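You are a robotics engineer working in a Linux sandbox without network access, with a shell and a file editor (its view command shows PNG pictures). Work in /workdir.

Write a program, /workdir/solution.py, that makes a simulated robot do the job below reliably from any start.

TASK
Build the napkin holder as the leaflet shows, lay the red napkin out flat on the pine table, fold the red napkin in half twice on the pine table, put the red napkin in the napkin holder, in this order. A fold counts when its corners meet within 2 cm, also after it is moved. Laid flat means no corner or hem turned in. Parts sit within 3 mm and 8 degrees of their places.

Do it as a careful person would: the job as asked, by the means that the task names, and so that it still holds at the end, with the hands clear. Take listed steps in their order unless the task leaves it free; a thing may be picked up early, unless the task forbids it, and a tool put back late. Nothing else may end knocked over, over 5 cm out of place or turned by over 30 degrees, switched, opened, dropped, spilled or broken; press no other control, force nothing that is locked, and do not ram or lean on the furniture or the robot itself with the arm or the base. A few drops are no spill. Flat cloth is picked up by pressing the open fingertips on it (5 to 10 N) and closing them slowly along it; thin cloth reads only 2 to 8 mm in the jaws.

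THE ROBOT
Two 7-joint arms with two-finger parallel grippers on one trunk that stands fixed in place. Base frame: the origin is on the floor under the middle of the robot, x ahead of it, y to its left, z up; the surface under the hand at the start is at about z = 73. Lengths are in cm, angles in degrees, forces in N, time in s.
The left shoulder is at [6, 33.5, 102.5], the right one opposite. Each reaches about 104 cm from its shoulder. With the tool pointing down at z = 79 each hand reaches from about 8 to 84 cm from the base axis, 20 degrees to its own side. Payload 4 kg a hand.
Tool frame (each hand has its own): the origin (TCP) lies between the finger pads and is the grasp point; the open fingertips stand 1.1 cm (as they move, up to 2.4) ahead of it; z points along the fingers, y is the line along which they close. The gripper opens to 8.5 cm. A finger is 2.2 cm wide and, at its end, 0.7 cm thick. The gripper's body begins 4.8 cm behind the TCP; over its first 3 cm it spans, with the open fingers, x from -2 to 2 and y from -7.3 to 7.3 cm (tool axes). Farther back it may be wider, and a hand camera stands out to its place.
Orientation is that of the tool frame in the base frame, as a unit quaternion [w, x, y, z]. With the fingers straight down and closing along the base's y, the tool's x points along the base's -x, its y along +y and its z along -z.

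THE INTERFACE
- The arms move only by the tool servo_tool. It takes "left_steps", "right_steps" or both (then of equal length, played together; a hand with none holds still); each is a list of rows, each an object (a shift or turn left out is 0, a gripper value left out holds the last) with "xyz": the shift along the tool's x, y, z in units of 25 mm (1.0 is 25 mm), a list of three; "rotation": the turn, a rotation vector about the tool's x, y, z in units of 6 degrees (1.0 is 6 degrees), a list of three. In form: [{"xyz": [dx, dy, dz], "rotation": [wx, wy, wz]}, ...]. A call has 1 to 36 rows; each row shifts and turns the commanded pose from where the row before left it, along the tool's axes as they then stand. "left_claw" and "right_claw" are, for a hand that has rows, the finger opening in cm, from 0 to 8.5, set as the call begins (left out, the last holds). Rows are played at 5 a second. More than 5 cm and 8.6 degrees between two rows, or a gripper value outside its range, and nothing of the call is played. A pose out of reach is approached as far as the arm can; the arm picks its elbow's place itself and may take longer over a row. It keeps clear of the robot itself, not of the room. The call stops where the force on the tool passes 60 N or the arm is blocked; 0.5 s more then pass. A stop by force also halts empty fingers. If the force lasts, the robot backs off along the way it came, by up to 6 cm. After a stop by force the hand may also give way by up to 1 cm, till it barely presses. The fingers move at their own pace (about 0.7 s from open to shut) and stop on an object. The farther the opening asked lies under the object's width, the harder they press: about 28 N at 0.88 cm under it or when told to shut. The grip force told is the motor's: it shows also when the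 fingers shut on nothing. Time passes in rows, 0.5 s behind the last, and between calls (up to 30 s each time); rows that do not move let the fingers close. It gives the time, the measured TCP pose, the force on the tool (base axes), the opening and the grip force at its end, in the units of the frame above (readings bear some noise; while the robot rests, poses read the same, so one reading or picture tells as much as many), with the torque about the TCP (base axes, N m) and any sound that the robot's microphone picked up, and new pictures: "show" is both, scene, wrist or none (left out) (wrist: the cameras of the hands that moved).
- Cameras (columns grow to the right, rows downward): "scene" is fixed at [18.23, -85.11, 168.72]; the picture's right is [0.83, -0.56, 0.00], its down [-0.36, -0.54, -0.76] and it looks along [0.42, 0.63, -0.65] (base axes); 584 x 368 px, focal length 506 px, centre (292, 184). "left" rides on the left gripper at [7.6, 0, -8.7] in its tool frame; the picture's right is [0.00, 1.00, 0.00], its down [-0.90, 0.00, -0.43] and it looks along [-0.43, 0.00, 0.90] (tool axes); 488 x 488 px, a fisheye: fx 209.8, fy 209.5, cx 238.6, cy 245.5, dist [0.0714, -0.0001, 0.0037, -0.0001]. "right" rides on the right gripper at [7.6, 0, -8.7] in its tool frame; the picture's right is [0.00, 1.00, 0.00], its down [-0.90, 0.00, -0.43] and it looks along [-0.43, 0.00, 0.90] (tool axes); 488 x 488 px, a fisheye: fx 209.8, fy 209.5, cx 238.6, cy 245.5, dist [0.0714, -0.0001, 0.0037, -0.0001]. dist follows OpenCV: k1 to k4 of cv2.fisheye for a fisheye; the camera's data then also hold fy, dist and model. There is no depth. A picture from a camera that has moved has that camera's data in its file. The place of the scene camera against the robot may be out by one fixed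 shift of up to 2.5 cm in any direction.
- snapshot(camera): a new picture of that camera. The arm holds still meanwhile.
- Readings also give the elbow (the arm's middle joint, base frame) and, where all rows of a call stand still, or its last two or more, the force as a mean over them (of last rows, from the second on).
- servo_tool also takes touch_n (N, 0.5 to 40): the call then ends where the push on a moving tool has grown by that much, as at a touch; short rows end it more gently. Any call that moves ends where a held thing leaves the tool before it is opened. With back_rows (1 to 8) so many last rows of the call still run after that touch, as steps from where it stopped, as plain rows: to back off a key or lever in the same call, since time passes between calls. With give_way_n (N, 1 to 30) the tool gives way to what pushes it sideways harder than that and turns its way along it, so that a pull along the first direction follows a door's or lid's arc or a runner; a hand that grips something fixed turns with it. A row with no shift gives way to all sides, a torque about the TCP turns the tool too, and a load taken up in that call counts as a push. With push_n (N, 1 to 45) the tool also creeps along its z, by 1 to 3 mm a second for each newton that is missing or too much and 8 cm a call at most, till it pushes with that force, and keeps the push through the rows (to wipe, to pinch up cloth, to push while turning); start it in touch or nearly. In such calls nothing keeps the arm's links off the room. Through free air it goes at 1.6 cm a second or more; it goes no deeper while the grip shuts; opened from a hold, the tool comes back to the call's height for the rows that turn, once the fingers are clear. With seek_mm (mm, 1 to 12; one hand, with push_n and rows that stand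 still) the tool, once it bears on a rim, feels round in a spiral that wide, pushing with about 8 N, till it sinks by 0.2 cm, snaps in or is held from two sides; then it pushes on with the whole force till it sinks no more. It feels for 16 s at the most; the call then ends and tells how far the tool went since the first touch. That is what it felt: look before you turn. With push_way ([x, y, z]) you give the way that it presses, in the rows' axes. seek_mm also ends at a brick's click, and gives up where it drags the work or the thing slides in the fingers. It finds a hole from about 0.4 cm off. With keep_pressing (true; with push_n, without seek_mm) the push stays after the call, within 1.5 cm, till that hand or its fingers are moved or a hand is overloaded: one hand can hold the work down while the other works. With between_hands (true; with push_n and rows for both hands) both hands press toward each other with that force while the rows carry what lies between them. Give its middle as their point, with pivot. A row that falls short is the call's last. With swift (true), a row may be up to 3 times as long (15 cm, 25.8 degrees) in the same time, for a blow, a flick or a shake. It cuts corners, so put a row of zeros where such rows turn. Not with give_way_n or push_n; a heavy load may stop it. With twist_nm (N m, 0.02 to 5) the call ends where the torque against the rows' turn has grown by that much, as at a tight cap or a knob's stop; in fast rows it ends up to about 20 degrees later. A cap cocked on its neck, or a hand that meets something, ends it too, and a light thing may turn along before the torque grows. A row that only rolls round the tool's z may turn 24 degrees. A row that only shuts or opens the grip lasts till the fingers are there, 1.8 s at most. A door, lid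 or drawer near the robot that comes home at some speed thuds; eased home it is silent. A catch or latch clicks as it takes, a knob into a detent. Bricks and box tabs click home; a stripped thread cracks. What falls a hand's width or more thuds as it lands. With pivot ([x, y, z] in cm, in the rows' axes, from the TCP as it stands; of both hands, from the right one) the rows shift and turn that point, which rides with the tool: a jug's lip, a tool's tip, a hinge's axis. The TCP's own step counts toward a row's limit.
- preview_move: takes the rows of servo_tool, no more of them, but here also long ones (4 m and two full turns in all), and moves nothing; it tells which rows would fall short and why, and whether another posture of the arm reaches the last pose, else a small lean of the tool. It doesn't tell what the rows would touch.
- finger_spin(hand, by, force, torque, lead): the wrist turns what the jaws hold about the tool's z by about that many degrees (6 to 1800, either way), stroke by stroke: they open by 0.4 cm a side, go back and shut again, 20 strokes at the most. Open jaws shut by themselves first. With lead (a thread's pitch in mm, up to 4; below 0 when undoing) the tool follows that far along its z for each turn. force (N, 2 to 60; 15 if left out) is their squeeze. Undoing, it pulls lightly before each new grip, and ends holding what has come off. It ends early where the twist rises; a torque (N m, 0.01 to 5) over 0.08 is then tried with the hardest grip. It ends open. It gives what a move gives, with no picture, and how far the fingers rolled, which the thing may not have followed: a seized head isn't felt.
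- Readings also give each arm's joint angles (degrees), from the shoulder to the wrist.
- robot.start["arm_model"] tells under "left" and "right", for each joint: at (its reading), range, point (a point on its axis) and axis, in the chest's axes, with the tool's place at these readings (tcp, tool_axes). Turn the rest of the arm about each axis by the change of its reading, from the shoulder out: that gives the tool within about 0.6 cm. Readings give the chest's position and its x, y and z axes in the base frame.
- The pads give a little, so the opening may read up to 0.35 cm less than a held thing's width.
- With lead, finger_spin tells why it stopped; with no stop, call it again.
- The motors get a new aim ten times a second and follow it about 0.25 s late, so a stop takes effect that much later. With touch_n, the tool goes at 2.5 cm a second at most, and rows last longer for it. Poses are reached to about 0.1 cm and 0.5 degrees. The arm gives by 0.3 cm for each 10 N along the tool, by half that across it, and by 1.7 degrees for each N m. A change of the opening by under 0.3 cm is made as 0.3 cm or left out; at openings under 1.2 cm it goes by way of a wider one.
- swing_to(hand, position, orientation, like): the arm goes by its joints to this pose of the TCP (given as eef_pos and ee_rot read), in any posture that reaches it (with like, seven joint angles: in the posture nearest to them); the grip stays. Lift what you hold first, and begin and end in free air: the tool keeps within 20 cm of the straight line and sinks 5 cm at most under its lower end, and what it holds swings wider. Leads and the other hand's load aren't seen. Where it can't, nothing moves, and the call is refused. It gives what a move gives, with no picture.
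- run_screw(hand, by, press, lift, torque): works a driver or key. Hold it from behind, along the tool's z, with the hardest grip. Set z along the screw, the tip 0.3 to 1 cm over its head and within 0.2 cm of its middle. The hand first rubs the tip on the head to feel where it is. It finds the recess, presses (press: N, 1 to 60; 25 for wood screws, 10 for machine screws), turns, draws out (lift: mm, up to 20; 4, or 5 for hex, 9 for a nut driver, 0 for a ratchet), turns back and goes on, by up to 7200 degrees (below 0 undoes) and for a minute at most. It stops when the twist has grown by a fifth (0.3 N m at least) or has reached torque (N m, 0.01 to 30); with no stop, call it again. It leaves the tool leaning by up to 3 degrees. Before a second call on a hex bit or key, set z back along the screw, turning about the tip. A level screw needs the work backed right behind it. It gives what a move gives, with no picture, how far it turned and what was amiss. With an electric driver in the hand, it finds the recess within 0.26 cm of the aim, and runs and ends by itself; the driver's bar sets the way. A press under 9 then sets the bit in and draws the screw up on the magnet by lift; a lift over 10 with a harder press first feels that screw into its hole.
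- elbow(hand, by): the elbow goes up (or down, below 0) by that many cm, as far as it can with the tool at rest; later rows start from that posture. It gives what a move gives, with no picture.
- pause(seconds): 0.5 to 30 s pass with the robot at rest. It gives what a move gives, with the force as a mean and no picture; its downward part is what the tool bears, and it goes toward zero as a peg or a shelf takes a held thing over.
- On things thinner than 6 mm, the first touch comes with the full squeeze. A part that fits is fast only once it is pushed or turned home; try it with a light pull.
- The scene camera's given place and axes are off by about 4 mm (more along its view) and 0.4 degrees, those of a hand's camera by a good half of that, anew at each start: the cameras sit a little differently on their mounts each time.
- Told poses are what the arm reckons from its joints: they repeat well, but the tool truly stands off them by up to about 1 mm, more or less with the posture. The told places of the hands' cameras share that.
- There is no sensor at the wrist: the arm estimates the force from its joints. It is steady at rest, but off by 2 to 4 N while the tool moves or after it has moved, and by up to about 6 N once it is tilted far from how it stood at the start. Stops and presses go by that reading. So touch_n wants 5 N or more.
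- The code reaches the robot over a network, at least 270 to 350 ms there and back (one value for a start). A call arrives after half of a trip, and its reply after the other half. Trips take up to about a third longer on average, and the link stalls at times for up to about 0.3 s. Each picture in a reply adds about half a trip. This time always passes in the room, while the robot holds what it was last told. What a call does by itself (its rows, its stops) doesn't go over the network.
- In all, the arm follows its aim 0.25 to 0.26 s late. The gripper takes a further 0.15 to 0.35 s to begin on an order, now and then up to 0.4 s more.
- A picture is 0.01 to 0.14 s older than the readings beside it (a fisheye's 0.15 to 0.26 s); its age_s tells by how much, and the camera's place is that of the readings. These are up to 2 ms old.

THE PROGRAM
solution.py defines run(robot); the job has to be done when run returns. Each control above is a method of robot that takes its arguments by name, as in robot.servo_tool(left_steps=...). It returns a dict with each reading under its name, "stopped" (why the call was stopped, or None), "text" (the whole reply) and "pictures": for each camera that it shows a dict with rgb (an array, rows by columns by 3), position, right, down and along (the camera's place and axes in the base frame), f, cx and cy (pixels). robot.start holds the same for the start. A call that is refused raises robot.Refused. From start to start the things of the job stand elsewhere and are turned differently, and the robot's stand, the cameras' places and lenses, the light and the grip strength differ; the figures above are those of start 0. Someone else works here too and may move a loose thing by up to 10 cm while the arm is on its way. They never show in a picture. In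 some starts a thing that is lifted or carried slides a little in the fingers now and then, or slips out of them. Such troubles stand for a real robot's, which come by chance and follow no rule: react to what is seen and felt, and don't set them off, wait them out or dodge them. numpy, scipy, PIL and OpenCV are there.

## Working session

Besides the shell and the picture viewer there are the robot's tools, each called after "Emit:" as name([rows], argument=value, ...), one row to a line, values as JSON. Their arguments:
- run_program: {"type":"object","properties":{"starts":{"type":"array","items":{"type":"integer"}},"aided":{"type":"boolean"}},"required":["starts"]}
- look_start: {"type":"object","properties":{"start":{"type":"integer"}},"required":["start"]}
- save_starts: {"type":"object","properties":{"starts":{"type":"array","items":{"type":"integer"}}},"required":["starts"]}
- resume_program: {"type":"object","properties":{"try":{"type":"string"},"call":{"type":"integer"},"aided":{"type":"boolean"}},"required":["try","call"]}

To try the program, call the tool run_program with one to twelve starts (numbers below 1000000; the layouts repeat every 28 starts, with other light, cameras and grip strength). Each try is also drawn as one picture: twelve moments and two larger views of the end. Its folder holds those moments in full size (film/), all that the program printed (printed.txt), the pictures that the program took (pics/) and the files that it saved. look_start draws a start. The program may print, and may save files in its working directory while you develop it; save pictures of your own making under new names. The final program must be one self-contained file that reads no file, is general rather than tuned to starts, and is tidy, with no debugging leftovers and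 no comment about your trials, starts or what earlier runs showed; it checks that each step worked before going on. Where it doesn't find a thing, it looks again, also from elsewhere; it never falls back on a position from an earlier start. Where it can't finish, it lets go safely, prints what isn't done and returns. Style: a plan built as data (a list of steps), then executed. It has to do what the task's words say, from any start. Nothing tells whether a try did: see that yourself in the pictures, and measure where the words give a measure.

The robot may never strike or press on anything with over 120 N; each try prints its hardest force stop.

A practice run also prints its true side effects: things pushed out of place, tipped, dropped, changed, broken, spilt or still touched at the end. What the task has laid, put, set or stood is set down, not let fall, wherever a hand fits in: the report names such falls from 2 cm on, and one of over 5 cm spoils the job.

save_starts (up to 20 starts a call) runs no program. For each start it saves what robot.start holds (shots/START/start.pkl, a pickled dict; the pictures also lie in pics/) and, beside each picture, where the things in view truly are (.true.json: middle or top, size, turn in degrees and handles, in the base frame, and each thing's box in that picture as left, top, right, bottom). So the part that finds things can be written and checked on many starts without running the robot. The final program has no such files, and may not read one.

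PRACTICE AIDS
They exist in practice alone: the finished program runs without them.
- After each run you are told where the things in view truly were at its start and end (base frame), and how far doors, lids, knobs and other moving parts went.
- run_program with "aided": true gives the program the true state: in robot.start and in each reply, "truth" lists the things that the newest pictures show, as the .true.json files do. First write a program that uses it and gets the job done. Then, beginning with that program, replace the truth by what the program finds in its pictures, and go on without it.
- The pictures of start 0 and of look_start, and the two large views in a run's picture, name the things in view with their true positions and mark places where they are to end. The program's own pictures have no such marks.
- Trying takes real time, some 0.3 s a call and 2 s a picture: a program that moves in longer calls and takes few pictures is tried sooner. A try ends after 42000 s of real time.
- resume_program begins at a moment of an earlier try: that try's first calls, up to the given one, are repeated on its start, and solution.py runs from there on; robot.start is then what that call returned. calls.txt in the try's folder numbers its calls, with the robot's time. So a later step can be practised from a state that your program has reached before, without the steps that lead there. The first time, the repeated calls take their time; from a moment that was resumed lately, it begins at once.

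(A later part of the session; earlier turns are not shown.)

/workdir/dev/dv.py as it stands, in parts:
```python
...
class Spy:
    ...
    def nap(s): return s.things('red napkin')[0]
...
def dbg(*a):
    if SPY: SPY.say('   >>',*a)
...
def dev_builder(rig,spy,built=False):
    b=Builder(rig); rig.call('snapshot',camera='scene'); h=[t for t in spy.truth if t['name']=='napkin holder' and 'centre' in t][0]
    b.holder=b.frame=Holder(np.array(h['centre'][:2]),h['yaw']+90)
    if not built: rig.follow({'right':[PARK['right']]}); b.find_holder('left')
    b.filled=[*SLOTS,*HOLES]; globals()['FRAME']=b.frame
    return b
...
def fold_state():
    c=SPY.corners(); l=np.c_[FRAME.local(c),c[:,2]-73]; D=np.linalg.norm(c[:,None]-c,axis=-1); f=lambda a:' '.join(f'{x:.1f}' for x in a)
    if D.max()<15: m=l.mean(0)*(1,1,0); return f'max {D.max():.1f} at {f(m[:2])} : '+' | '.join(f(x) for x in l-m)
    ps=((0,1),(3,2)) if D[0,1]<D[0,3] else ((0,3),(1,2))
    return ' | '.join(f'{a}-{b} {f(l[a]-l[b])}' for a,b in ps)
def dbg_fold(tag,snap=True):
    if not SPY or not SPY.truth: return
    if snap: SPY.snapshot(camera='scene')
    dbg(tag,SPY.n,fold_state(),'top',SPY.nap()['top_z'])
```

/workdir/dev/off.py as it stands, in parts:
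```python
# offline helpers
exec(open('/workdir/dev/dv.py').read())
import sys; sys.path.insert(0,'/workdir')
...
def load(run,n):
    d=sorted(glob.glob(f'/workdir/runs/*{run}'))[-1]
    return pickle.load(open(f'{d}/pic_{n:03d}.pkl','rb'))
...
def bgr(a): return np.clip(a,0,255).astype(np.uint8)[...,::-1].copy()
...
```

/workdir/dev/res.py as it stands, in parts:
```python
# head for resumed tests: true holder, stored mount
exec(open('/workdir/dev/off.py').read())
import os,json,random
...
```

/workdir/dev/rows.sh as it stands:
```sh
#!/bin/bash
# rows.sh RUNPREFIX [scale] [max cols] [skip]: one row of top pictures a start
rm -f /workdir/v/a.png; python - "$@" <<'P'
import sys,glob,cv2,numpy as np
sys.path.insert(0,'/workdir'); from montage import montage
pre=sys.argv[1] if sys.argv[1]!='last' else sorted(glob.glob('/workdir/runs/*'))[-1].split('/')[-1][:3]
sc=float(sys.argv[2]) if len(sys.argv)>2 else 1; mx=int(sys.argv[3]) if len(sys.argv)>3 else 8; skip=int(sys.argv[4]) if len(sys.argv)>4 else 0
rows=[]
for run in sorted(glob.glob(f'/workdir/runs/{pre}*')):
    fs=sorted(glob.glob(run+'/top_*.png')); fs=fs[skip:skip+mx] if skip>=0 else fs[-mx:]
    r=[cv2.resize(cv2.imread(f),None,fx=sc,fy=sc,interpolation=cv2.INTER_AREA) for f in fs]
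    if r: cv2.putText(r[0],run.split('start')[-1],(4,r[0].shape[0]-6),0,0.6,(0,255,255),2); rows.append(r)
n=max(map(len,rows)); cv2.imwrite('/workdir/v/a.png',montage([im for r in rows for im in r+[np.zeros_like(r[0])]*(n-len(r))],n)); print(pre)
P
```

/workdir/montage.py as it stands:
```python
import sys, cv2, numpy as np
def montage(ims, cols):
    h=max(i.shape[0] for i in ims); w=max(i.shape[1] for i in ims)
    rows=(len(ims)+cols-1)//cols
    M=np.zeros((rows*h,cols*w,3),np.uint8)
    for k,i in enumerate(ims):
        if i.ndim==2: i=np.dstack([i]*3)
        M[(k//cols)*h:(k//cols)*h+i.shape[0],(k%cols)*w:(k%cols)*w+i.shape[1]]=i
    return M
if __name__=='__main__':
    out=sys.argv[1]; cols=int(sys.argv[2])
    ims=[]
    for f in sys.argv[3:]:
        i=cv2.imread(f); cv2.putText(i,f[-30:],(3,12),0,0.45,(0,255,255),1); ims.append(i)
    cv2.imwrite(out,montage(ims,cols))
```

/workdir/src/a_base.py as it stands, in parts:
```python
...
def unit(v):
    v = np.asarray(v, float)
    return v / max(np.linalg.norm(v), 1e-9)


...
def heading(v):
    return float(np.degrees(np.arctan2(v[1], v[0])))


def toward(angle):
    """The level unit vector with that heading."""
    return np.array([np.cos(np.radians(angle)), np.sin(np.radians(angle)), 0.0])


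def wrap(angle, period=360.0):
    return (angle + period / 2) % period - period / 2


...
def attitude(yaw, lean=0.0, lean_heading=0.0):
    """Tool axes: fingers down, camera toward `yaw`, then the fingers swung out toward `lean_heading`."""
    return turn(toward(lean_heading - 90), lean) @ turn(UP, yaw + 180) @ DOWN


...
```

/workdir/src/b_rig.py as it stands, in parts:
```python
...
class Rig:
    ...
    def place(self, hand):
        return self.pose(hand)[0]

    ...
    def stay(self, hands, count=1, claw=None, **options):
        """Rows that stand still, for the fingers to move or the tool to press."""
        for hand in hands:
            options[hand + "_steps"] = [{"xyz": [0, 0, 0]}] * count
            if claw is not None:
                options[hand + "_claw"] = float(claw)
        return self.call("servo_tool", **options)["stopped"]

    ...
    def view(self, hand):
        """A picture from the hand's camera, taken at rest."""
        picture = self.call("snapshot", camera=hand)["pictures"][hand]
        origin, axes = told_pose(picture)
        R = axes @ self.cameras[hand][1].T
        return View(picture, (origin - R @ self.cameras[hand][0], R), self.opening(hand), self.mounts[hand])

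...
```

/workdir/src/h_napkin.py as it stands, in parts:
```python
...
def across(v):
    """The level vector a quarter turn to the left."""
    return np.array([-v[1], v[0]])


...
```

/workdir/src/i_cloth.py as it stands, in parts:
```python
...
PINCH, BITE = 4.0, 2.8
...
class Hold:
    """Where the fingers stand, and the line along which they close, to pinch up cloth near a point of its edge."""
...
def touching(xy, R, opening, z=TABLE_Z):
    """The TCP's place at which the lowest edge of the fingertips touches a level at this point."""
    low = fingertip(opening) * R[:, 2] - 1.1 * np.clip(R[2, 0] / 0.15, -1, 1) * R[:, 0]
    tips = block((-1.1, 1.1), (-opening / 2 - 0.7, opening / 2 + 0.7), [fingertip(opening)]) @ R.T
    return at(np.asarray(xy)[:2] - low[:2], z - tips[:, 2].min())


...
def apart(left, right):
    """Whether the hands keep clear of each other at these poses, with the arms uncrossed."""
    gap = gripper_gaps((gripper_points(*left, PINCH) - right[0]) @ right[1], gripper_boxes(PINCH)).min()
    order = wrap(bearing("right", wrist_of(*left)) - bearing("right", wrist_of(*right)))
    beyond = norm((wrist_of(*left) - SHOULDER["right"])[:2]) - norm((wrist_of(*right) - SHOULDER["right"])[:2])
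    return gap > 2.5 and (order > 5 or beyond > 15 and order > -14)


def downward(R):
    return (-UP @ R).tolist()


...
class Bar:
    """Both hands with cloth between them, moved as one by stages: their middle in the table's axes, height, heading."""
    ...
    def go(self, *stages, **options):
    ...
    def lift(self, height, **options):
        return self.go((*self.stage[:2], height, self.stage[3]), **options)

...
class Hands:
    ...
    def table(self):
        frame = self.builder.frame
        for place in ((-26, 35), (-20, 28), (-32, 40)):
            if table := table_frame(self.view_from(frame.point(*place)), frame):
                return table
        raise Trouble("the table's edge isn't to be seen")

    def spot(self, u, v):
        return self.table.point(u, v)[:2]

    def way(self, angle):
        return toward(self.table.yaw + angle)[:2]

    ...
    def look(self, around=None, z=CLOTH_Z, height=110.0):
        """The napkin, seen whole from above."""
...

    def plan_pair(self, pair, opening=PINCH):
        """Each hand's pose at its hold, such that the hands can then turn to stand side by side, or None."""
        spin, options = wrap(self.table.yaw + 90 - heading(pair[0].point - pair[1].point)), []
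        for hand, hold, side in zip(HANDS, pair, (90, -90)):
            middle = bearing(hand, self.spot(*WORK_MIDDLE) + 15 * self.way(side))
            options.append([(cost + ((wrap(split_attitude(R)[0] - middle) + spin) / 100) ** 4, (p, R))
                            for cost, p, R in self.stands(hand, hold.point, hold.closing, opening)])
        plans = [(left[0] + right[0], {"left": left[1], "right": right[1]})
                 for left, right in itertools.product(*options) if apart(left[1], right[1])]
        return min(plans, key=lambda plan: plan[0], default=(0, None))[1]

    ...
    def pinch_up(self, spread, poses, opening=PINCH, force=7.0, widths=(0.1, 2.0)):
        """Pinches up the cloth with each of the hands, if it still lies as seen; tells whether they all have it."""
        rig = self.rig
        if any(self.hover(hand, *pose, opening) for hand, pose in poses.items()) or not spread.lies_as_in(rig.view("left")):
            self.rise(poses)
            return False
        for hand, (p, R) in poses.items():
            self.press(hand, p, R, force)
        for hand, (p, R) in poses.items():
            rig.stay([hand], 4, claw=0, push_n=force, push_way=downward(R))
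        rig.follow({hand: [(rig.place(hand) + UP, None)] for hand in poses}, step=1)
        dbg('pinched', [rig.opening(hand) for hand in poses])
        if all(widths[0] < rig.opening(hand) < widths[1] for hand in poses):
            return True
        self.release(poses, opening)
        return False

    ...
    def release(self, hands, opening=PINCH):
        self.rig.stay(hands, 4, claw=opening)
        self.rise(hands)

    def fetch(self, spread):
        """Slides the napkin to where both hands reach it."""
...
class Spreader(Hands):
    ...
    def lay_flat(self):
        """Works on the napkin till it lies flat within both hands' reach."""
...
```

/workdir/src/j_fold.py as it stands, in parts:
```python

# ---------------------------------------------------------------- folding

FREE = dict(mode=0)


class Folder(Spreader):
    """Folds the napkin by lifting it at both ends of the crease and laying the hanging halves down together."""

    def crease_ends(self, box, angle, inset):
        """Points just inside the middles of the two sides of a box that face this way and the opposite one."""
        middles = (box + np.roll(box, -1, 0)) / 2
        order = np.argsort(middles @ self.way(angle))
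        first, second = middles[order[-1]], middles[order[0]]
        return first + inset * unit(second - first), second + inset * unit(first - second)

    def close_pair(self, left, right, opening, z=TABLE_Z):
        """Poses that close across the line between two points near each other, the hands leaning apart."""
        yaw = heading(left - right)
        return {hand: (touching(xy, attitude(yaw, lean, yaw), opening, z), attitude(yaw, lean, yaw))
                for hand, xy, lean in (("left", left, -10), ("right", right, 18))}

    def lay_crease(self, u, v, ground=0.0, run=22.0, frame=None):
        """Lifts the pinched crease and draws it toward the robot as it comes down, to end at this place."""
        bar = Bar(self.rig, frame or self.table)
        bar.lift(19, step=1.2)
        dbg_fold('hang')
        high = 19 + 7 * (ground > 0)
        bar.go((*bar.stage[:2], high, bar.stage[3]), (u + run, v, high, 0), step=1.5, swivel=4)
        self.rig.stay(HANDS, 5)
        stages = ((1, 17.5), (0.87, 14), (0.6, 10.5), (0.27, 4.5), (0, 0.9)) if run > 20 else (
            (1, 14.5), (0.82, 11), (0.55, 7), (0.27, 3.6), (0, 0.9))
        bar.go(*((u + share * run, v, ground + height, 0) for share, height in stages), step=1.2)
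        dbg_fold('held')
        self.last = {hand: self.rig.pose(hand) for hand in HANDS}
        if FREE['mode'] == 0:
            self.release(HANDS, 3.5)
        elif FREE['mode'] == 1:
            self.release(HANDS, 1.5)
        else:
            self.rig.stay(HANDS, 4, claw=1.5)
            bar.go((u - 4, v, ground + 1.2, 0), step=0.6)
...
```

```bash
cd /workdir && python - <<'P'
s=open('src/i_cloth.py').read()
s=s.replace('''        for hand, (p, R) in poses.items():
            rig.stay([hand], 4, claw=0, push_n=force, push_way=downward(R))
''','''        rig.stay(poses, 4, claw=0, push_n=force)
''')
open('src/i_cloth.py','w').write(s)
open('src/j_fold.py','w').write('''

# ---------------------------------------------------------------- folding

class Folder(Spreader):
    """Folds the napkin by lifting it at both ends of the crease and laying the hanging halves down together."""

    def crease_ends(self, box, angle, insets):
        """Points just inside the middles of the two sides of a box that face this way and the opposite one."""
        middles = (box + np.roll(box, -1, 0)) / 2
        order = np.argsort(middles @ self.way(angle))
        first, second = middles[order[-1]], middles[order[0]]
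        return first + insets[0] * unit(second - first), second + insets[1] * unit(first - second)

    def close_pair(self, left, right, opening, leans=(-15, 15)):
        """Poses that close across the line between two points near each other, the hands leaning apart."""
        yaw = heading(left - right)
        return {hand: (touching(xy, attitude(yaw, lean, yaw), opening), attitude(yaw, lean, yaw))
                for hand, xy, lean in zip(HANDS, (left, right), leans)}

    def lay_crease(self, u, v, angle, run):
        """Lifts the pinched crease and draws it along as it comes down, to end at this place."""
        bar = Bar(self.rig, self.table)
        bar.lift(19, step=1.2)
        dbg_fold('hang')
        stages = [(*((u, v) - share * run * toward(angle)[:2]), height, angle)
                  for share, height in ((1, 19), (1, 17.5), (0.87, 14), (0.6, 10.5), (0.27, 4.5), (0, 0.9))]
        bar.go(stages[0], step=1.5, swivel=4)
        self.rig.stay(HANDS, 5)
        bar.go(*stages[1:], step=1.2)
        dbg_fold('held')
        self.release(HANDS, 3.5)

    def fold_once(self, spread):
        ends = self.crease_ends(spread.square, 90, (1.3, 1.3))
        poses = self.plan_pair([Hold(end, across(unit(ends[0] - ends[1]))) for end in ends], 4.4, -75)
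        if poses and self.pinch_up(spread, poses, 4.4, 7.0, (0.1, 0.5)):
            self.lay_crease(-20, 20, -75, 22)
            return True
''')
s=open('src/i_cloth.py').read()
s=s.replace('''    def plan_pair(self, pair, opening=PINCH):
        """Each hand's pose at its hold, such that the hands can then turn to stand side by side, or None."""
        spin, options = wrap(self.table.yaw + 90 - heading''','''    def plan_pair(self, pair, opening=PINCH, angle=0.0):
        """Each hand's pose at its hold, such that the hands can then turn as a `Bar` to that heading, or None."""
        spin, options = wrap(self.table.yaw + angle + 90 - heading''')
open('src/i_cloth.py','w').write(s)
s=open('dev/dv.py').read()
s=s.replace("dbg(tag,SPY.n,fold_state(),'top',SPY.nap()['top_z'])","dbg(tag,SPY.n,fold_state(),'top',SPY.nap()['top_z'],'w',[SPY.reading[h+'_width'] for h in HANDS] if 'reading' in SPY.__dict__ else '')")
open('dev/dv.py','w').write(s)
P
cat > solution.py <<'P'
exec(open('/workdir/dev/off.py').read())
import os
START=int(os.getcwd().split('start')[-1].split('_')[0])
def run(robot):
    global SPY
    SPY=spy=Spy(robot); rig=Rig(spy); b=dev_builder(rig,spy); s=Folder(rig,b)
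    op,F,leans,ins={0:(8.5,9,(-15,15),(1.3,1.3)),8:(8.5,9,(-40,10),(1.0,1.3)),9:(4.6,9,(-15,15),(1.3,1.3)),20:(8.5,9,(-15,15),(2.6,2.6)),22:(7,9,(-15,15),(1.3,1.3)),25:(4.6,9,(-15,15),(2.6,2.6))}[START]
    try:
        s.fetch(s.look(s.spot(8,34))); sp=s.lay_flat(); s.fold_once(sp); sp=s.look(s.spot(-22,27),73.3,103); dbg_fold('F1',0)
        if s.pinch_up(sp,s.close_pair(*s.crease_ends(sp.box,105,ins),op,leans),op,F,(0.1,3)):
            dbg_fold('P2'); rig.view('left'); rig.view('right')
            s.lay_crease(-30,26,10,-22); sp=s.look(s.spot(-22,27),73.5,100); dbg_fold('F2',0)
    except Exception as e: print(repr(e))
P
```

```text
(no output)
```

Emit:
run_program(starts=[0,8,9,20,22,25], aided=true)

```text
start 0: the program ran to its end; ended at 246 s after 97 calls; force stops 0; side effects: none; picture: runs/037_start0/film.png
truly, at the start (base frame, cm): napkin holder middle [71.3, -5.6, 75.0], turned -99.0 degrees; long picket fence middle [77.6, -35.0, 76.3], turned 72.0 degrees; long picket fence middle [74.9, -29.2, 76.3], turned -99.0 degrees; long picket fence middle [69.8, -28.4, 76.3], turned -99.0 degrees; turned green tree middle [62.5, -31.9, 77.4], turned 30.0 degrees; turned green tree middle [66.7, -40.5, 76.2], turned 153.0 degrees; turned green tree middle [52.2, -18.6, 76.2], turned 127.0 degrees; turned green tree middle [56.4, -25.2, 77.4], turned 179.0 degrees; red napkin middle [89.1, 25.2, 74.4], its own corners [[91.4, 28.7, 73.1], [98.2, 23.6, 74.1], [93.4, 14.5, 73.3], [77.2, 32.9, 73.2]], 34% lying open; pine table top [64.9, -26.4, 73.0], turned -100.0 degrees; napkin holder top [71.3, -5.6, 75.8], turned -99.0 degrees; brown project board middle [70.0, -13.8, 73.6], turned -99.0 degrees
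truly, at the end (base frame, cm): napkin holder middle [71.3, -5.6, 75.0], turned -99.0 degrees; long picket fence middle [77.6, -35.0, 76.3], turned 72.0 degrees; long picket fence middle [74.9, -29.2, 76.3], turned -99.0 degrees; long picket fence middle [69.8, -28.4, 76.3], turned -99.0 degrees; turned green tree middle [62.5, -31.9, 77.4], turned 30.0 degrees; turned green tree middle [66.7, -40.5, 76.2], turned 153.0 degrees; turned green tree middle [52.2, -18.6, 76.2], turned 127.0 degrees; turned green tree middle [56.4, -25.2, 77.4], turned 179.0 degrees; red napkin middle [50.2, 24.5, 73.3], its own corners [[58.9, 31.1, 73.1], [57.6, 31.6, 73.1], [56.2, 31.7, 73.1], [57.9, 32.1, 73.1]], 27% lying open; pine table top [64.9, -26.4, 73.0], turned -100.0 degrees; napkin holder top [71.3, -5.6, 75.8], turned -99.0 degrees; brown project board middle [70.0, -13.8, 73.6], turned -99.0 degrees

start 8: the program ran to its end; ended at 237 s after 94 calls; force stops 0; side effects: none; picture: runs/037_start8/film.png
truly, at the start (base frame, cm): napkin holder middle [66.1, -6.8, 75.0], turned -89.0 degrees; long picket fence middle [76.5, -41.9, 73.6], turned 163.0 degrees; long picket fence middle [63.2, -43.1, 75.1], turned -17.0 degrees; long picket fence middle [66.4, -27.4, 76.3], turned -113.0 degrees; turned green tree middle [74.7, -31.6, 77.4], turned 13.0 degrees; turned green tree middle [60.3, -33.5, 77.4], turned 37.0 degrees; turned green tree middle [45.5, -32.0, 76.2], turned 172.0 degrees; turned green tree middle [54.9, -24.3, 77.4], turned -127.0 degrees; red napkin middle [71.9, 26.6, 74.7], its own corners [[75.7, 28.3, 73.0], [77.5, 20.5, 73.1], [70.6, 19.1, 73.0], [63.1, 38.8, 73.1]], 35% lying open; pine table top [63.5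, -28.2, 73.0], turned -89.0 degrees; napkin holder top [66.1, -6.8, 75.8], turned -89.0 degrees; brown project board middle [66.3, -15.1, 73.6], turned -89.0 degrees
truly, at the end (base frame, cm): napkin holder middle [66.1, -6.8, 75.0], turned -89.0 degrees; long picket fence middle [76.5, -41.9, 73.6], turned 163.0 degrees; long picket fence middle [63.2, -43.1, 75.1], turned -17.0 degrees; long picket fence middle [66.4, -27.4, 76.3], turned -113.0 degrees; turned green tree middle [74.7, -31.6, 77.4], turned 13.0 degrees; turned green tree middle [60.3, -33.5, 77.4], turned 37.0 degrees; turned green tree middle [45.5, -32.0, 76.2], turned 172.0 degrees; turned green tree middle [54.9, -24.3, 77.4], turned -127.0 degrees; red napkin middle [39.0, 18.2, 73.6], its own corners [[47.4, 25.4, 73.2], [46.8, 22.4, 73.0], [45.0, 25.7, 73.1], [45.9, 27.8, 73.1]], 27% lying open; pine table top [63.5, -28.2, 73.0], turned -89.0 degrees; napkin holder top [66.1, -6.8, 75.8], turned -89.0 degrees; brown project board middle [66.3, -15.1, 73.6], turned -89.0 degrees

start 9: the program ran to its end; ended at 241 s after 96 calls; force stops 0; side effects: none; picture: runs/037_start9/film.png
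truly, at the start (base frame, cm): napkin holder middle [62.5, -2.6, 75.0], turned -87.0 degrees; long picket fence middle [76.3, -24.7, 76.3], turned -87.0 degrees; long picket fence middle [71.1, -24.9, 76.3], turned -87.0 degrees; long picket fence middle [62.0, -31.5, 76.3], turned -165.0 degrees; turned green tree middle [77.2, -40.9, 74.3], turned -1.0 degrees; turned green tree middle [59.3, -22.6, 77.4], turned 110.0 degrees; turned green tree middle [42.6, -24.1, 76.2], turned -164.0 degrees; turned green tree middle [46.6, -14.9, 76.2], turned -57.0 degrees; red napkin middle [74.1, 35.9, 74.7], its own corners [[76.6, 38.3, 73.1], [82.1, 32.9, 73.6], [71.5, 30.0, 73.1], [66.7, 46.8, 73.1]], 30% lying open; pine table top [61.0, -23.5, 73.0], turned -89.0 degrees; napkin holder top [62.5, -2.6, 75.8], turned -87.0 degrees; brown project board middle [63.0, -10.9, 73.6], turned -87.0 degrees
truly, at the end (base frame, cm): napkin holder middle [62.5, -2.6, 75.0], turned -87.0 degrees; long picket fence middle [76.3, -24.7, 76.3], turned -87.0 degrees; long picket fence middle [71.1, -24.9, 76.3], turned -87.0 degrees; long picket fence middle [62.0, -31.5, 76.3], turned -165.0 degrees; turned green tree middle [77.2, -40.9, 74.3], turned -1.0 degrees; turned green tree middle [59.3, -22.6, 77.4], turned 110.0 degrees; turned green tree middle [42.6, -24.1, 76.2], turned -164.0 degrees; turned green tree middle [46.6, -14.9, 76.2], turned -57.0 degrees; red napkin middle [37.9, 21.8, 73.5], its own corners [[46.3, 30.4, 73.1], [43.0, 28.1, 73.2], [42.6, 29.0, 73.1], [45.3, 31.2, 73.2]], 27% lying open; pine table top [61.0, -23.5, 73.0], turned -89.0 degrees; napkin holder top [62.5, -2.6, 75.8], turned -87.0 degrees; brown project board middle [63.0, -10.9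, 73.6], turned -87.0 degrees

start 20: the program ran to its end; ended at 233 s after 94 calls; force stops 1, the hardest at 60 N; side effects: none; picture: runs/037_start20/film.png
truly, at the start (base frame, cm): napkin holder middle [70.7, -9.8, 75.0], turned -85.0 degrees; long picket fence middle [86.6, -38.8, 76.3], turned 105.0 degrees; long picket fence middle [67.6, -37.8, 76.3], turned -160.0 degrees; long picket fence middle [76.3, -38.6, 76.3], turned 77.0 degrees; turned green tree middle [71.8, -29.2, 77.4], turned 150.0 degrees; turned green tree middle [70.3, -46.4, 76.2], turned 39.0 degrees; turned green tree middle [58.2, -28.2, 77.4], turned -66.0 degrees; turned green tree middle [55.6, -37.8, 76.2], turned 157.0 degrees; red napkin middle [76.3, 32.7, 74.6], its own corners [[79.4, 35.7, 73.1], [82.3, 28.3, 73.9], [74.1, 24.1, 73.1], [70.4, 44.3, 73.1]], 32% lying open; pine table top [69.5, -31.3, 73.0], turned -85.0 degrees; napkin holder top [70.7, -9.8, 75.8], turned -85.0 degrees
truly, at the end (base frame, cm): napkin holder middle [70.7, -9.8, 75.0], turned -85.0 degrees; long picket fence middle [86.6, -38.8, 76.3], turned 105.0 degrees; long picket fence middle [67.6, -37.8, 76.3], turned -160.0 degrees; long picket fence middle [76.3, -38.6, 76.3], turned 77.0 degrees; turned green tree middle [71.8, -29.2, 77.4], turned 150.0 degrees; turned green tree middle [70.3, -46.4, 76.2], turned 39.0 degrees; turned green tree middle [58.2, -28.2, 77.4], turned -66.0 degrees; turned green tree middle [55.6, -37.8, 76.2], turned 157.0 degrees; red napkin middle [46.5, 15.9, 73.4], its own corners [[49.7, 26.0, 73.1], [50.2, 24.9, 73.1], [48.9, 25.7, 73.1], [49.8, 26.5, 73.1]], 26% lying open; pine table top [69.5, -31.3, 73.0], turned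 -85.0 degrees; napkin holder top [70.7, -9.8, 75.8], turned -85.0 degrees; brown project board middle [71.5, -18.1, 73.6], turned -85.0 degrees

start 22: the program ran to its end; ended at 234 s after 94 calls; force stops 0; side effects: none; picture: runs/037_start22/film.png
truly, at the start (base frame, cm): napkin holder middle [72.1, -11.5, 75.0], turned -94.0 degrees; long picket fence middle [66.9, -38.8, 76.3], turned 118.0 degrees; long picket fence middle [78.9, -30.6, 76.3], turned -1.0 degrees; long picket fence middle [76.9, -46.9, 73.6], turned 162.0 degrees; turned green tree middle [73.8, -35.1, 77.4], turned -111.0 degrees; turned green tree middle [66.1, -46.8, 76.2], turned 56.0 degrees; turned green tree middle [54.0, -23.2, 76.2], turned 72.0 degrees; turned green tree middle [50.8, -31.0, 76.2], turned -42.0 degrees; red napkin middle [88.5, 22.4, 74.4], its own corners [[91.2, 25.4, 73.0], [95.7, 18.2, 73.4], [91.0, 9.9, 73.3], [78.3, 32.1, 73.2]], 34% lying open; pine table top [67.3, -32.5, 73.0], turned -94.0 degrees; napkin holder top [72.1, -11.5, 75.8], turned -94.0 degrees; brown project board middle [71.4, -19.8, 73.6], turned -94.0 degrees
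truly, at the end (base frame, cm): napkin holder middle [72.1, -11.5, 75.0], turned -94.0 degrees; long picket fence middle [66.9, -38.8, 76.3], turned 118.0 degrees; long picket fence middle [78.9, -30.6, 76.3], turned -1.0 degrees; long picket fence middle [76.9, -46.9, 73.6], turned 162.0 degrees; turned green tree middle [73.8, -35.1, 77.4], turned -111.0 degrees; turned green tree middle [66.1, -46.8, 76.2], turned 56.0 degrees; turned green tree middle [54.0, -23.2, 76.2], turned 72.0 degrees; turned green tree middle [50.8, -31.0, 76.2], turned -42.0 degrees; red napkin middle [47.6, 16.2, 73.7], its own corners [[55.5, 24.0, 73.1], [54.6, 21.3, 73.1], [51.1, 25.1, 73.1], [54.8, 25.6, 73.1]], 25% lying open; pine table top [67.3, -32.5, 73.0], turned -94.0 degrees; napkin holder top [72.1, -11.5, 75.8], turned -94.0 degrees; brown project board middle [71.4, -19.8, 73.6], turned -94.0 degrees

start 25: the program ran to its end; ended at 237 s after 94 calls; force stops 0; side effects: none; picture: runs/037_start25/film.png
truly, at the start (base frame, cm): napkin holder middle [63.3, -0.6, 75.0], turned -87.0 degrees; long picket fence middle [73.6, -23.9, 76.3], turned 28.0 degrees; long picket fence middle [60.3, -22.9, 76.3], turned 100.0 degrees; long picket fence middle [66.5, -23.2, 76.3], turned -87.0 degrees; turned green tree middle [70.1, -38.4, 74.3], turned -170.0 degrees; turned green tree middle [61.2, -36.3, 76.2], turned 165.0 degrees; turned green tree middle [54.5, -19.2, 77.4], turned -30.0 degrees; turned green tree middle [45.9, -25.3, 76.2], turned 12.0 degrees; red napkin middle [67.9, 32.5, 74.5], its own corners [[70.3, 36.4, 73.1], [75.3, 29.3, 73.4], [72.6, 20.1, 73.1], [56.8, 39.3, 73.1]], 34% lying open; pine table top [61.2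, -22.0, 73.0], turned -87.0 degrees; napkin holder top [63.3, -0.6, 75.8], turned -87.0 degrees; brown project board middle [63.7, -8.8, 73.6], turned -87.0 degrees
truly, at the end (base frame, cm): napkin holder middle [63.3, -0.6, 75.0], turned -87.0 degrees; long picket fence middle [73.6, -23.9, 76.3], turned 28.0 degrees; long picket fence middle [60.3, -22.9, 76.3], turned 100.0 degrees; long picket fence middle [66.5, -23.2, 76.3], turned -87.0 degrees; turned green tree middle [70.1, -38.4, 74.3], turned -170.0 degrees; turned green tree middle [61.2, -36.3, 76.2], turned 165.0 degrees; turned green tree middle [54.5, -19.2, 77.4], turned -30.0 degrees; turned green tree middle [45.9, -25.3, 76.2], turned 12.0 degrees; red napkin middle [37.7, 24.7, 73.4], its own corners [[45.7, 31.9, 73.1], [42.4, 33.6, 73.2], [41.9, 34.2, 73.1], [44.0, 33.2, 73.3]], 28% lying open; pine table top [61.2, -22.0, 73.0], turned -87.0 degrees; napkin holder top [63.3, -0.6, 75.8], turned -87.0 degrees; brown project board middle [63.7, -8.8, 73.6], turned -87.0 degrees
```

```bash
cd /workdir && for d in runs/037_start*; do echo $d; grep -h "F1\|F2\|held\|hang \|P2\|STOP.*ould\|60 N" $d/log.txt | grep -v servo | cut -c7-150; done; grep -h "stopped" runs/037_start20/log.txt | cut -c1-330 | tail -1; dev/rows.sh last 0.7 2 -1; python -c "
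import cv2,numpy as np
a=cv2.imread('v/a.png'); h=a.shape[0]//2; cv2.imwrite('v/a.png',np.hstack([a[:h],a[h:2*h]]))"
```

```text
runs/037_start0
hang 62 0-3 -0.1 0.5 0.5 | 1-2 0.3 0.7 -1.2 top 93.5 w [0.25, 0.25]
held 66 0-3 0.9 -0.8 0.0 | 1-2 0.3 1.3 -0.1 top 75.3 w [0.25, 0.25]
F1 74 0-3 0.9 -0.8 0.0 | 1-2 0.3 1.3 -0.1 top 74.4 w [8.47, 3.52]
P2 84 0-3 1.5 -0.9 -0.1 | 1-2 -0.1 0.6 -0.1 top 77.1 w [0.4, 0.6]
hang 88 max 2.0 at -23.5 32.1 : 0.4 -0.4 5.7 | 0.2 0.5 6.8 | -0.8 -0.3 7.4 | 0.2 0.2 7.0 top 95.5 w [0.4, 0.6]
held 92 max 2.8 at -19.4 34.6 : 1.3 -0.4 0.1 | -0.0 -0.1 0.1 | -1.5 -0.1 0.1 | 0.2 0.6 0.1 top 77.4 w [0.4, 0.28]
F2 97 max 2.8 at -19.3 34.6 : 1.3 -0.3 0.1 | -0.0 -0.0 0.1 | -1.4 -0.2 0.1 | 0.2 0.5 0.1 top 75.4 w [8.53, 3.48]
runs/037_start20
hang 62 0-3 1.0 0.1 0.6 | 1-2 0.3 0.6 -0.4 top 93.3 w [0.24, 0.2]
held 66 0-3 0.4 -0.8 0.0 | 1-2 0.4 -0.6 0.0 top 75.2 w [0.24, 0.2]
F1 71 0-3 0.4 -0.8 0.0 | 1-2 0.5 -0.5 0.0 top 74.5 w [8.53, 3.48]
P2 81 0-3 1.1 -0.7 0.0 | 1-2 -0.3 -1.3 0.0 top 77.1 w [2.68, 0.2]
hang 85 max 1.6 at -24.8 33.6 : -0.5 -0.1 5.8 | -0.2 -0.3 5.6 | -0.4 0.1 5.9 | 1.1 0.2 6.0 top 94.3 w [0.28, 0.2]
held 89 max 1.7 at -17.9 37.3 : 0.0 0.2 0.1 | 0.5 -0.9 0.1 | -0.7 -0.0 0.1 | 0.2 0.7 0.1 top 80.7 w [0.28, 0.2]
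F2 94 max 1.6 at -17.9 37.3 : 0.1 0.2 0.1 | 0.5 -0.9 0.1 | -0.8 -0.0 0.1 | 0.2 0.7 0.1 top 76.3 w [8.53, 3.52]
runs/037_start22
hang 62 0-3 0.7 0.3 0.5 | 1-2 0.8 0.8 0.0 top 93.4 w [0.2, 0.2]
held 66 0-3 0.5 -1.0 0.0 | 1-2 0.7 -0.8 0.0 top 75.3 w [0.2, 0.2]
F1 71 0-3 0.5 -1.1 0.0 | 1-2 0.6 -0.8 0.0 top 74.5 w [8.51, 3.46]
P2 81 0-3 1.8 -1.6 0.0 | 1-2 -0.4 -1.7 0.0 top 76.2 w [0.26, 0.23]
hang 85 max 4.3 at -24.6 32.1 : 1.2 -0.6 5.6 | -1.0 -1.7 6.1 | -0.5 1.5 9.0 | 0.3 0.7 6.6 top 94.5 w [0.26, 0.23]
held 89 max 5.2 at -20.5 34.2 : 1.5 0.1 0.1 | 0.9 -2.6 0.1 | -2.9 1.0 0.1 | 0.5 1.6 0.1 top 76.6 w [0.26, 0.23]
F2 94 max 5.2 at -20.5 34.2 : 1.5 0.1 0.1 | 0.8 -2.7 0.1 | -3.0 0.9 0.1 | 0.7 1.7 0.1 top 77.2 w [8.51, 3.56]
runs/037_start25
hang 62 0-3 1.4 -0.4 0.8 | 1-2 0.5 0.5 -0.2 top 93.2 w [0.2, 0.2]
held 66 0-3 0.7 -1.1 0.0 | 1-2 0.6 -0.4 0.0 top 75.3 w [0.2, 0.2]
F1 71 0-3 0.7 -1.1 0.0 | 1-2 0.6 -0.4 0.0 top 74.5 w [8.52, 3.52]
P2 81 0-3 2.6 -0.7 0.0 | 1-2 0.4 -0.5 0.0 top 75.8 w [0.28, 0.28]
hang 85 max 4.2 at -23.4 32.3 : 0.3 -2.0 3.3 | -0.7 0.7 5.5 | -0.7 1.4 5.6 | 1.1 -0.0 5.1 top 93.8 w [0.24, 0.28]
held 89 max 4.4 at -19.0 34.8 : 2.4 -1.2 0.1 | -0.8 0.4 0.2 | -1.3 1.2 0.1 | -0.3 -0.4 0.3 top 76.3 w [0.28, 0.28]
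F2 94 max 4.4 at -18.0 34.8 : 2.1 -1.4 0.1 | -1.1 0.4 0.2 | -1.5 1.1 0.1 | 0.5 -0.1 0.3 top 74.7 w [8.48, 3.48]
runs/037_start8
hang 62 0-3 0.0 0.3 0.4 | 1-2 1.4 0.8 -0.2 top 93.3 w [0.2, 0.2]
held 66 0-3 0.6 -1.2 0.0 | 1-2 0.8 -0.7 -0.1 top 75.4 w [0.2, 0.2]
F1 71 0-3 0.6 -1.2 0.0 | 1-2 0.8 -0.7 -0.1 top 74.5 w [8.51, 3.47]
P2 81 0-3 1.8 -1.8 0.1 | 1-2 0.3 -1.3 -0.1 top 77.9 w [0.23, 0.32]
hang 85 max 3.5 at -24.0 30.8 : 2.0 -0.1 5.4 | -0.9 -2.0 5.5 | -0.9 0.9 6.6 | -0.2 1.1 6.9 top 95.7 w [0.23, 0.32]
held 89 max 5.5 at -20.1 32.8 : 1.1 0.1 0.2 | 0.8 -2.9 0.0 | -1.1 0.3 0.1 | -0.7 2.4 0.1 top 77.7 w [0.23, 0.32]
F2 94 max 5.5 at -19.3 32.5 : 1.1 0.1 0.2 | 0.5 -2.9 0.0 | -1.3 0.4 0.1 | -0.3 2.5 0.1 top 77.7 w [8.51, 3.53]
runs/037_start9
hang 64 0-3 0.1 0.6 0.3 | 1-2 0.2 -0.0 -0.6 top 93.4 w [0.17, 0.17]
held 68 0-3 0.6 -0.4 -0.1 | 1-2 -0.1 -1.1 -0.1 top 75.3 w [0.17, 0.17]
F1 73 0-3 0.6 -0.5 -0.1 | 1-2 -0.1 -1.0 -0.1 top 74.5 w [8.51, 3.46]
P2 83 0-3 2.2 -1.0 0.0 | 1-2 -0.2 -1.1 -0.2 top 75.8 w [0.23, 0.26]
hang 87 max 2.4 at -21.9 31.3 : 0.9 -0.2 4.4 | -1.0 -0.4 5.8 | -0.4 0.1 6.2 | 0.5 0.5 5.5 top 93.7 w [0.23, 0.26]
held 91 max 3.4 at -17.3 33.8 : 1.5 0.8 0.1 | -0.8 -1.7 0.2 | -1.1 -0.7 0.1 | 0.4 1.6 0.1 top 75.8 w [0.26, 0.26]
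F2 96 max 4.0 at -16.5 33.2 : 2.0 0.6 0.1 | -1.4 -1.5 0.2 | -1.7 -0.6 0.1 | 1.1 1.5 0.2 top 75.9 w [8.51, 3.46]
   >> STOP stopped in row 22 (left hand): the force on the tool passed  [-30.   26.    0.9  10. ]
037
```

View /workdir/v/a.png

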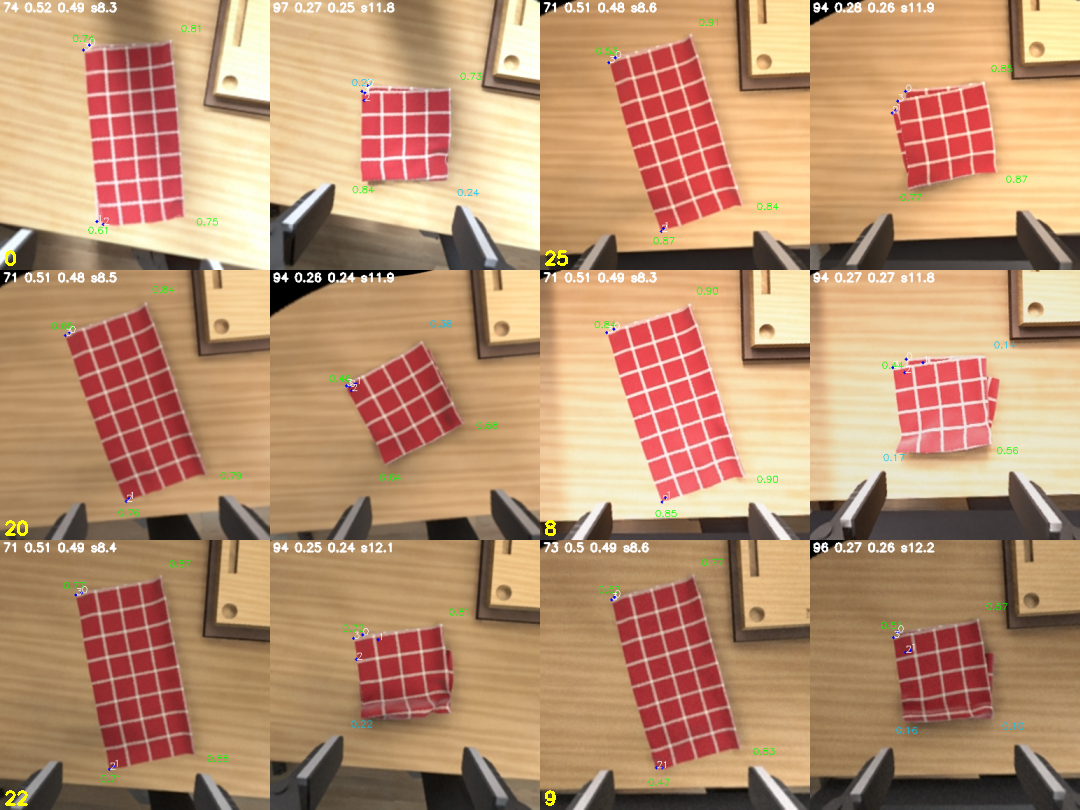

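```bash
cd /workdir && python - <<'P'
import glob,cv2,json,numpy as np,sys
from montage import montage
ims=[]
for n in (0,3,9,14,20,25):
    f=glob.glob(f'shots/{n}/**/*scene.png',recursive=True)[0]; ims.append(cv2.imread(f))
cv2.imwrite('v/a.png',montage(ims,2))
for n in range(28):
    T=[]
    for f in glob.glob(f'shots/{n}/**/*.true.json',recursive=True):
        j=json.load(open(f)); T+=j if isinstance(j,list) else j.get('things',[])
    h=[x for x in T if x['name']=='napkin holder' and 'centre' in x][0]; t=[x for x in T if x['name']=='pine table'][0]
    if n==0: print(t)
    print(n,h['centre'][:2],round(h['yaw']+90),end='; ')
P
cat src/c_view.py | sed -n 1,90p; sed -n 1,30p src/d_holder.py
```

```text
{'name': 'pine table', 'top': [64.9, -26.4, 73.0], 'size': [160.0, 78.0], 'yaw': -100.0}
0 [71.3, -5.6] -9; 1 [67.8, -4.9] -7; 2 [66.6, -3.2] -5; 3 [69.4, -4.7] -8; 4 [65.2, -2.2] -2; 5 [62.9, -7.4] -1; 6 [68.2, -8.9] -2; 7 [65.4, -14.5] -7; 8 [66.1, -6.8] 1; 9 [62.5, -2.6] 3; 10 [70.2, -6.6] -7; 11 [64.1, -7.2] -2; 12 [69.9, -11.6] -11; 13 [68.1, 1.0] 4; 14 [65.2, -10.3] 2; 15 [69.5, -4.5] -6; 16 [66.6, 1.3] 1; 17 [67.5, -6.1] -2; 18 [69.3, -9.5] -11; 19 [68.5, -1.5] 3; 20 [70.7, -9.8] 5; 21 [67.3, -12.4] -3; 22 [72.1, -11.5] -4; 23 [65.8, -10.0] -1; 24 [68.2, -4.5] -6; 25 [63.3, -0.6] 3; 26 [65.0, -3.8] 0; 27 [67.0, -9.9] -2; 

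# ---------------------------------------------------------------- pictures

def disc(radius):
    return cv2.getStructuringElement(cv2.MORPH_ELLIPSE, (2 * radius + 1,) * 2)


def told_pose(picture):
    left, _, right = np.linalg.svd(np.column_stack([picture[key] for key in ("right", "down", "along")]))
    return np.asarray(picture["position"], float), left @ right


class View:
    """A hand camera's picture. `mount` corrects the camera's told place (cm) and axes (degrees)."""

    def __init__(self, picture, tool, opening, mount):
        self.picture, self.tool, self.opening = picture, tool, opening
        self.rgb = np.asarray(picture["rgb"], np.float32)
        self.focal = np.array([picture["f"], picture["fy"]])
        self.centre = np.array([picture["cx"], picture["cy"]])
        self.distortion = np.asarray(picture["dist"], float)
        self.set_mount(mount)

    @cached_property
    def shade(self):
        return np.log(self.rgb.mean(-1) + 20)

    @cached_property
    def clear(self):
        """1 where the picture shows the room, 0 where it shows the gripper or the lens's dark rim."""
        p, R = self.tool
        pixels = np.stack(np.indices(self.rgb.shape[:2])[::-1], -1)[::2, ::2]
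        origin, rays = (self.origin - p) @ R, self.rays(pixels) @ R
        clear = np.linalg.norm(pixels - self.centre, axis=-1) < 1.15 * self.focal[0]
        for x in (1.4, 0.0, -1.1):
            crossings = origin + rays * ((x - origin[0]) / np.minimum(rays[..., :1], -1e-3))
            clear &= gripper_gaps(crossings, gripper_boxes(self.opening)) > 0.3
        return cv2.resize(clear.astype(np.float32), self.rgb.shape[1::-1])

    @cached_property
    def logs(self):
        return np.log(cv2.GaussianBlur(self.rgb, (0, 0), 0.7) + 8).transpose(2, 0, 1)

    @cached_property
    def redness(self):
        """About 1 on the red cloth, about 0 on wood and on white."""
        red, green, blue = np.log(self.rgb + 8).transpose(2, 0, 1)
        return cv2.GaussianBlur(red - 2 * green + blue, (0, 0), 0.6)

    @cached_property
    def any_green(self):
        red, green, blue = self.logs
        tint = green - 0.75 * red - 0.25 * blue - 0.1 * np.maximum(green - 4.4, -0.7)
        return np.clip((tint - 0.04) / 0.14, 0, 1) * (self.clear > 0.5)

    @cached_property
    def green(self):
        """How green each pixel is, leaving out patches too large to be trees."""
        count, labels, boxes, middles = cv2.connectedComponentsWithStats(np.uint8(self.any_green > 0.3))
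        scale = np.linalg.norm(self.on_level(middles, TABLE_Z + 3) - self.origin, axis=1) / self.focal[0]
        cloth = (boxes[:, cv2.CC_STAT_AREA] * scale ** 2 > 45) & (np.arange(count) > 0)
        return self.any_green * (1 - cv2.dilate(np.uint8(cloth[labels]), disc(4)))

    @cached_property
    def true_red(self):
        """The red channel's logarithm, with overexposed wood made as red as the rest of the wood."""
        red, green, blue = self.logs
        seen, yellow = self.clear > 0.5, np.clip((green - blue - 0.04) / 0.05, 0, 1)
        tops = (np.clip((c - max(np.percentile(c[seen], 99.5), 5.4) + 0.055) / 0.03, 0, 1) for c in (red, green))
        full_red, full_green = (cv2.dilate(np.float32(top), disc(1)) * yellow for top in tops)
        wood = seen & (full_red == 0) & (red > 4.6) & (red - blue > 0.2)
        green = green + full_green * np.maximum(blue + np.median(np.r_[(green - blue)[wood], 0.28]) - green, 0)
        return red + full_red * np.maximum(green + np.median(np.r_[(red - green)[wood], 0.2]) - red, 0)

    @cached_property
    def white(self):
        """How far each pixel stands out, in blue against red, from the wood and the board round it."""
        red, blue, seen = self.true_red, self.logs[2], self.clear > 0.5
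        tint = np.float32(blue - red + 0.15 * np.minimum(red, np.percentile(red[seen], 40)))
        usable = (cv2.dilate(self.any_green, disc(1)) < 0.6) & seen
        smooth = cv2.GaussianBlur(tint, (0, 0), 1.5)
        crest = cv2.dilate(np.where(usable, smooth, np.float32(-9)), disc(7))
        ground = np.where(usable, cv2.erode(crest, disc(7)), np.float32(9))
        ground = cv2.dilate(cv2.erode(ground, disc(30)), disc(30))
        return np.clip((tint - ground - 0.03) / np.clip(crest - ground - 0.05, 0.13, 0.18), 0, 1) * usable

    def set_mount(self, mount):
        self.mount = mount
        origin, axes = told_pose(self.picture)


# ---------------------------------------------------------------- finding the holder's base

HOLDER_TOP = 75.8
HOLDER_HALF = 13.2
SOCKET_OFFSET = 11.2
SOCKET_DEPTH = 0.8
SLOT_HALF = (5.05, 0.73)
HOLE_RADIUS = 1.27
SLOTS = {"back": (1, 0), "left": (0, 1), "right": (0, -1)}
HOLES = {"back left": (1, 1), "back right": (1, -1), "front left": (-1, 1), "front right": (-1, -1)}


@dataclass
class Holder:
    """The base's top: x runs from its open side to the back, y to the left."""
    middle: np.ndarray
    yaw: float

    def point(self, x, y, z=HOLDER_TOP):
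        return at(self.middle, z) + x * toward(self.yaw) + y * toward(self.yaw + 90)

    def local(self, p):
        return ((np.asarray(p)[..., :2] - self.middle) @ turn(UP, self.yaw)[:2, :2])

    def socket(self, name):
        return self.point(*SOCKET_OFFSET * np.array({**SLOTS, **HOLES}[name]))
```

View /workdir/v/a.png

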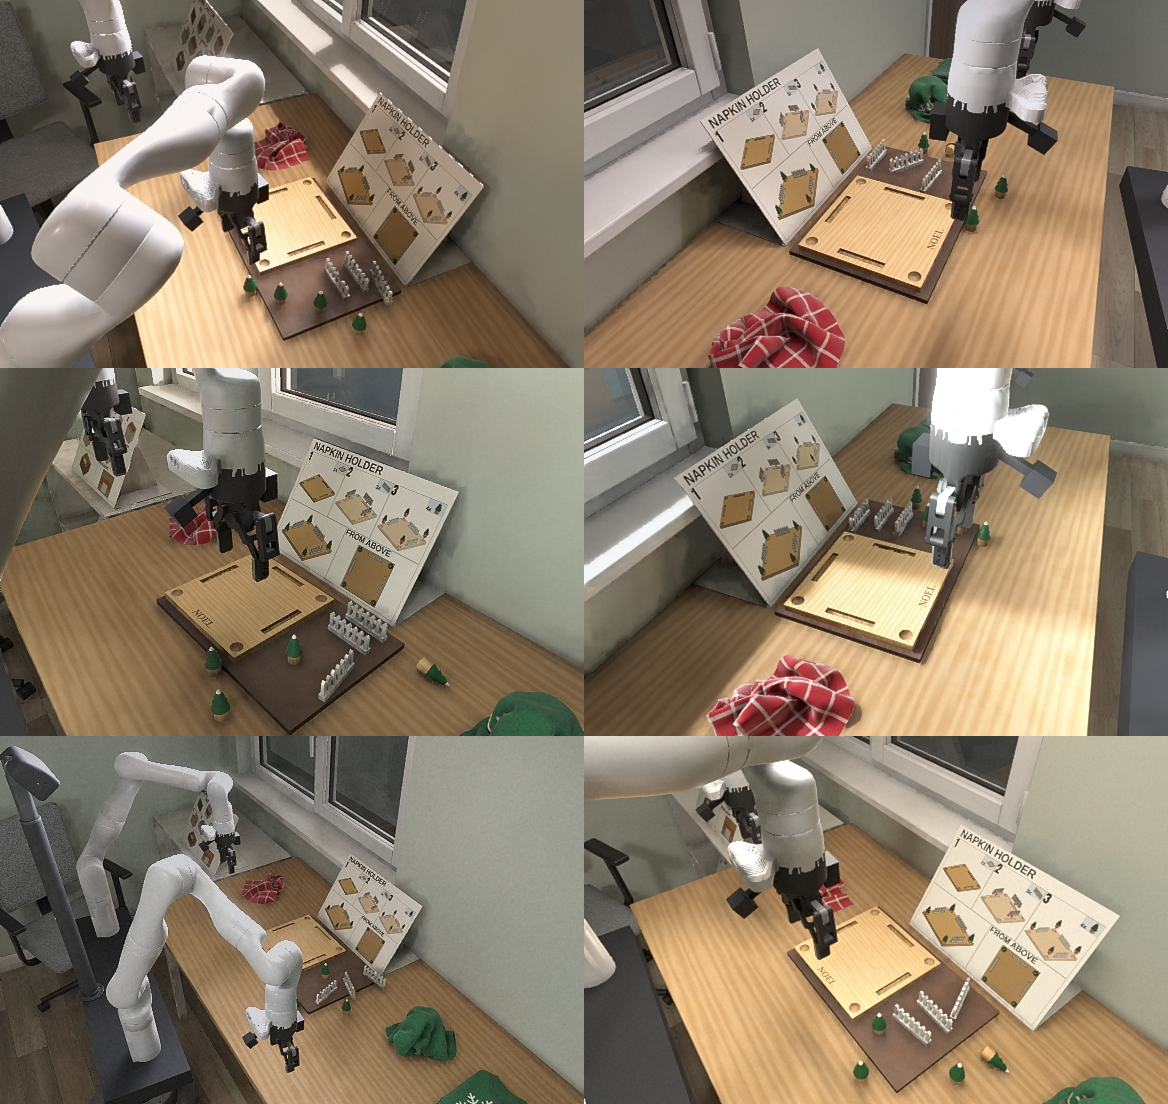

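```bash
cd /workdir && cat > /tmp/a.py <<'P'
exec(open('/workdir/dev/off.py').read())
ims=[]
for run in ('037_start0','037_start20'):
    fs=sorted(glob.glob(f'/workdir/runs/{run}/pic_*.pkl'))
    L=[(f,pickle.load(open(f,'rb'))) for f in fs]; L=[(f,p['left'],t) for f,(p,t) in L if 'left' in p]
    L.sort(key=lambda x:-x[1]['position'][1])
    for f,p,t in (L[0],L[2]): ims.append(bgr(p['rgb'])); print(f,np.round(p['position']),{x['name'] for x in t})
cv2.imwrite('/workdir/v/a.png',montage(ims,2))
P
python /tmp/a.py
```

```text
/workdir/runs/037_start0/pic_054.pkl [62. 55. 88.] {'pine table', 'red napkin', 'turned green tree', 'brown project board', 'carton leaflet', 'napkin holder', 'long picket fence'}
/workdir/runs/037_start0/pic_085.pkl [52. 38. 82.] {'pine table', 'red napkin', 'turned green tree', 'brown project board', 'napkin holder', 'long picket fence'}
/workdir/runs/037_start20/pic_054.pkl [46. 46. 88.] {'pine table', 'red napkin', 'turned green tree', 'brown project board', 'carton leaflet', 'napkin holder', 'long picket fence'}
/workdir/runs/037_start20/pic_074.pkl [41. 28. 85.] {'pine table', 'red napkin', 'turned green tree', 'brown project board', 'napkin holder', 'long picket fence'}
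```

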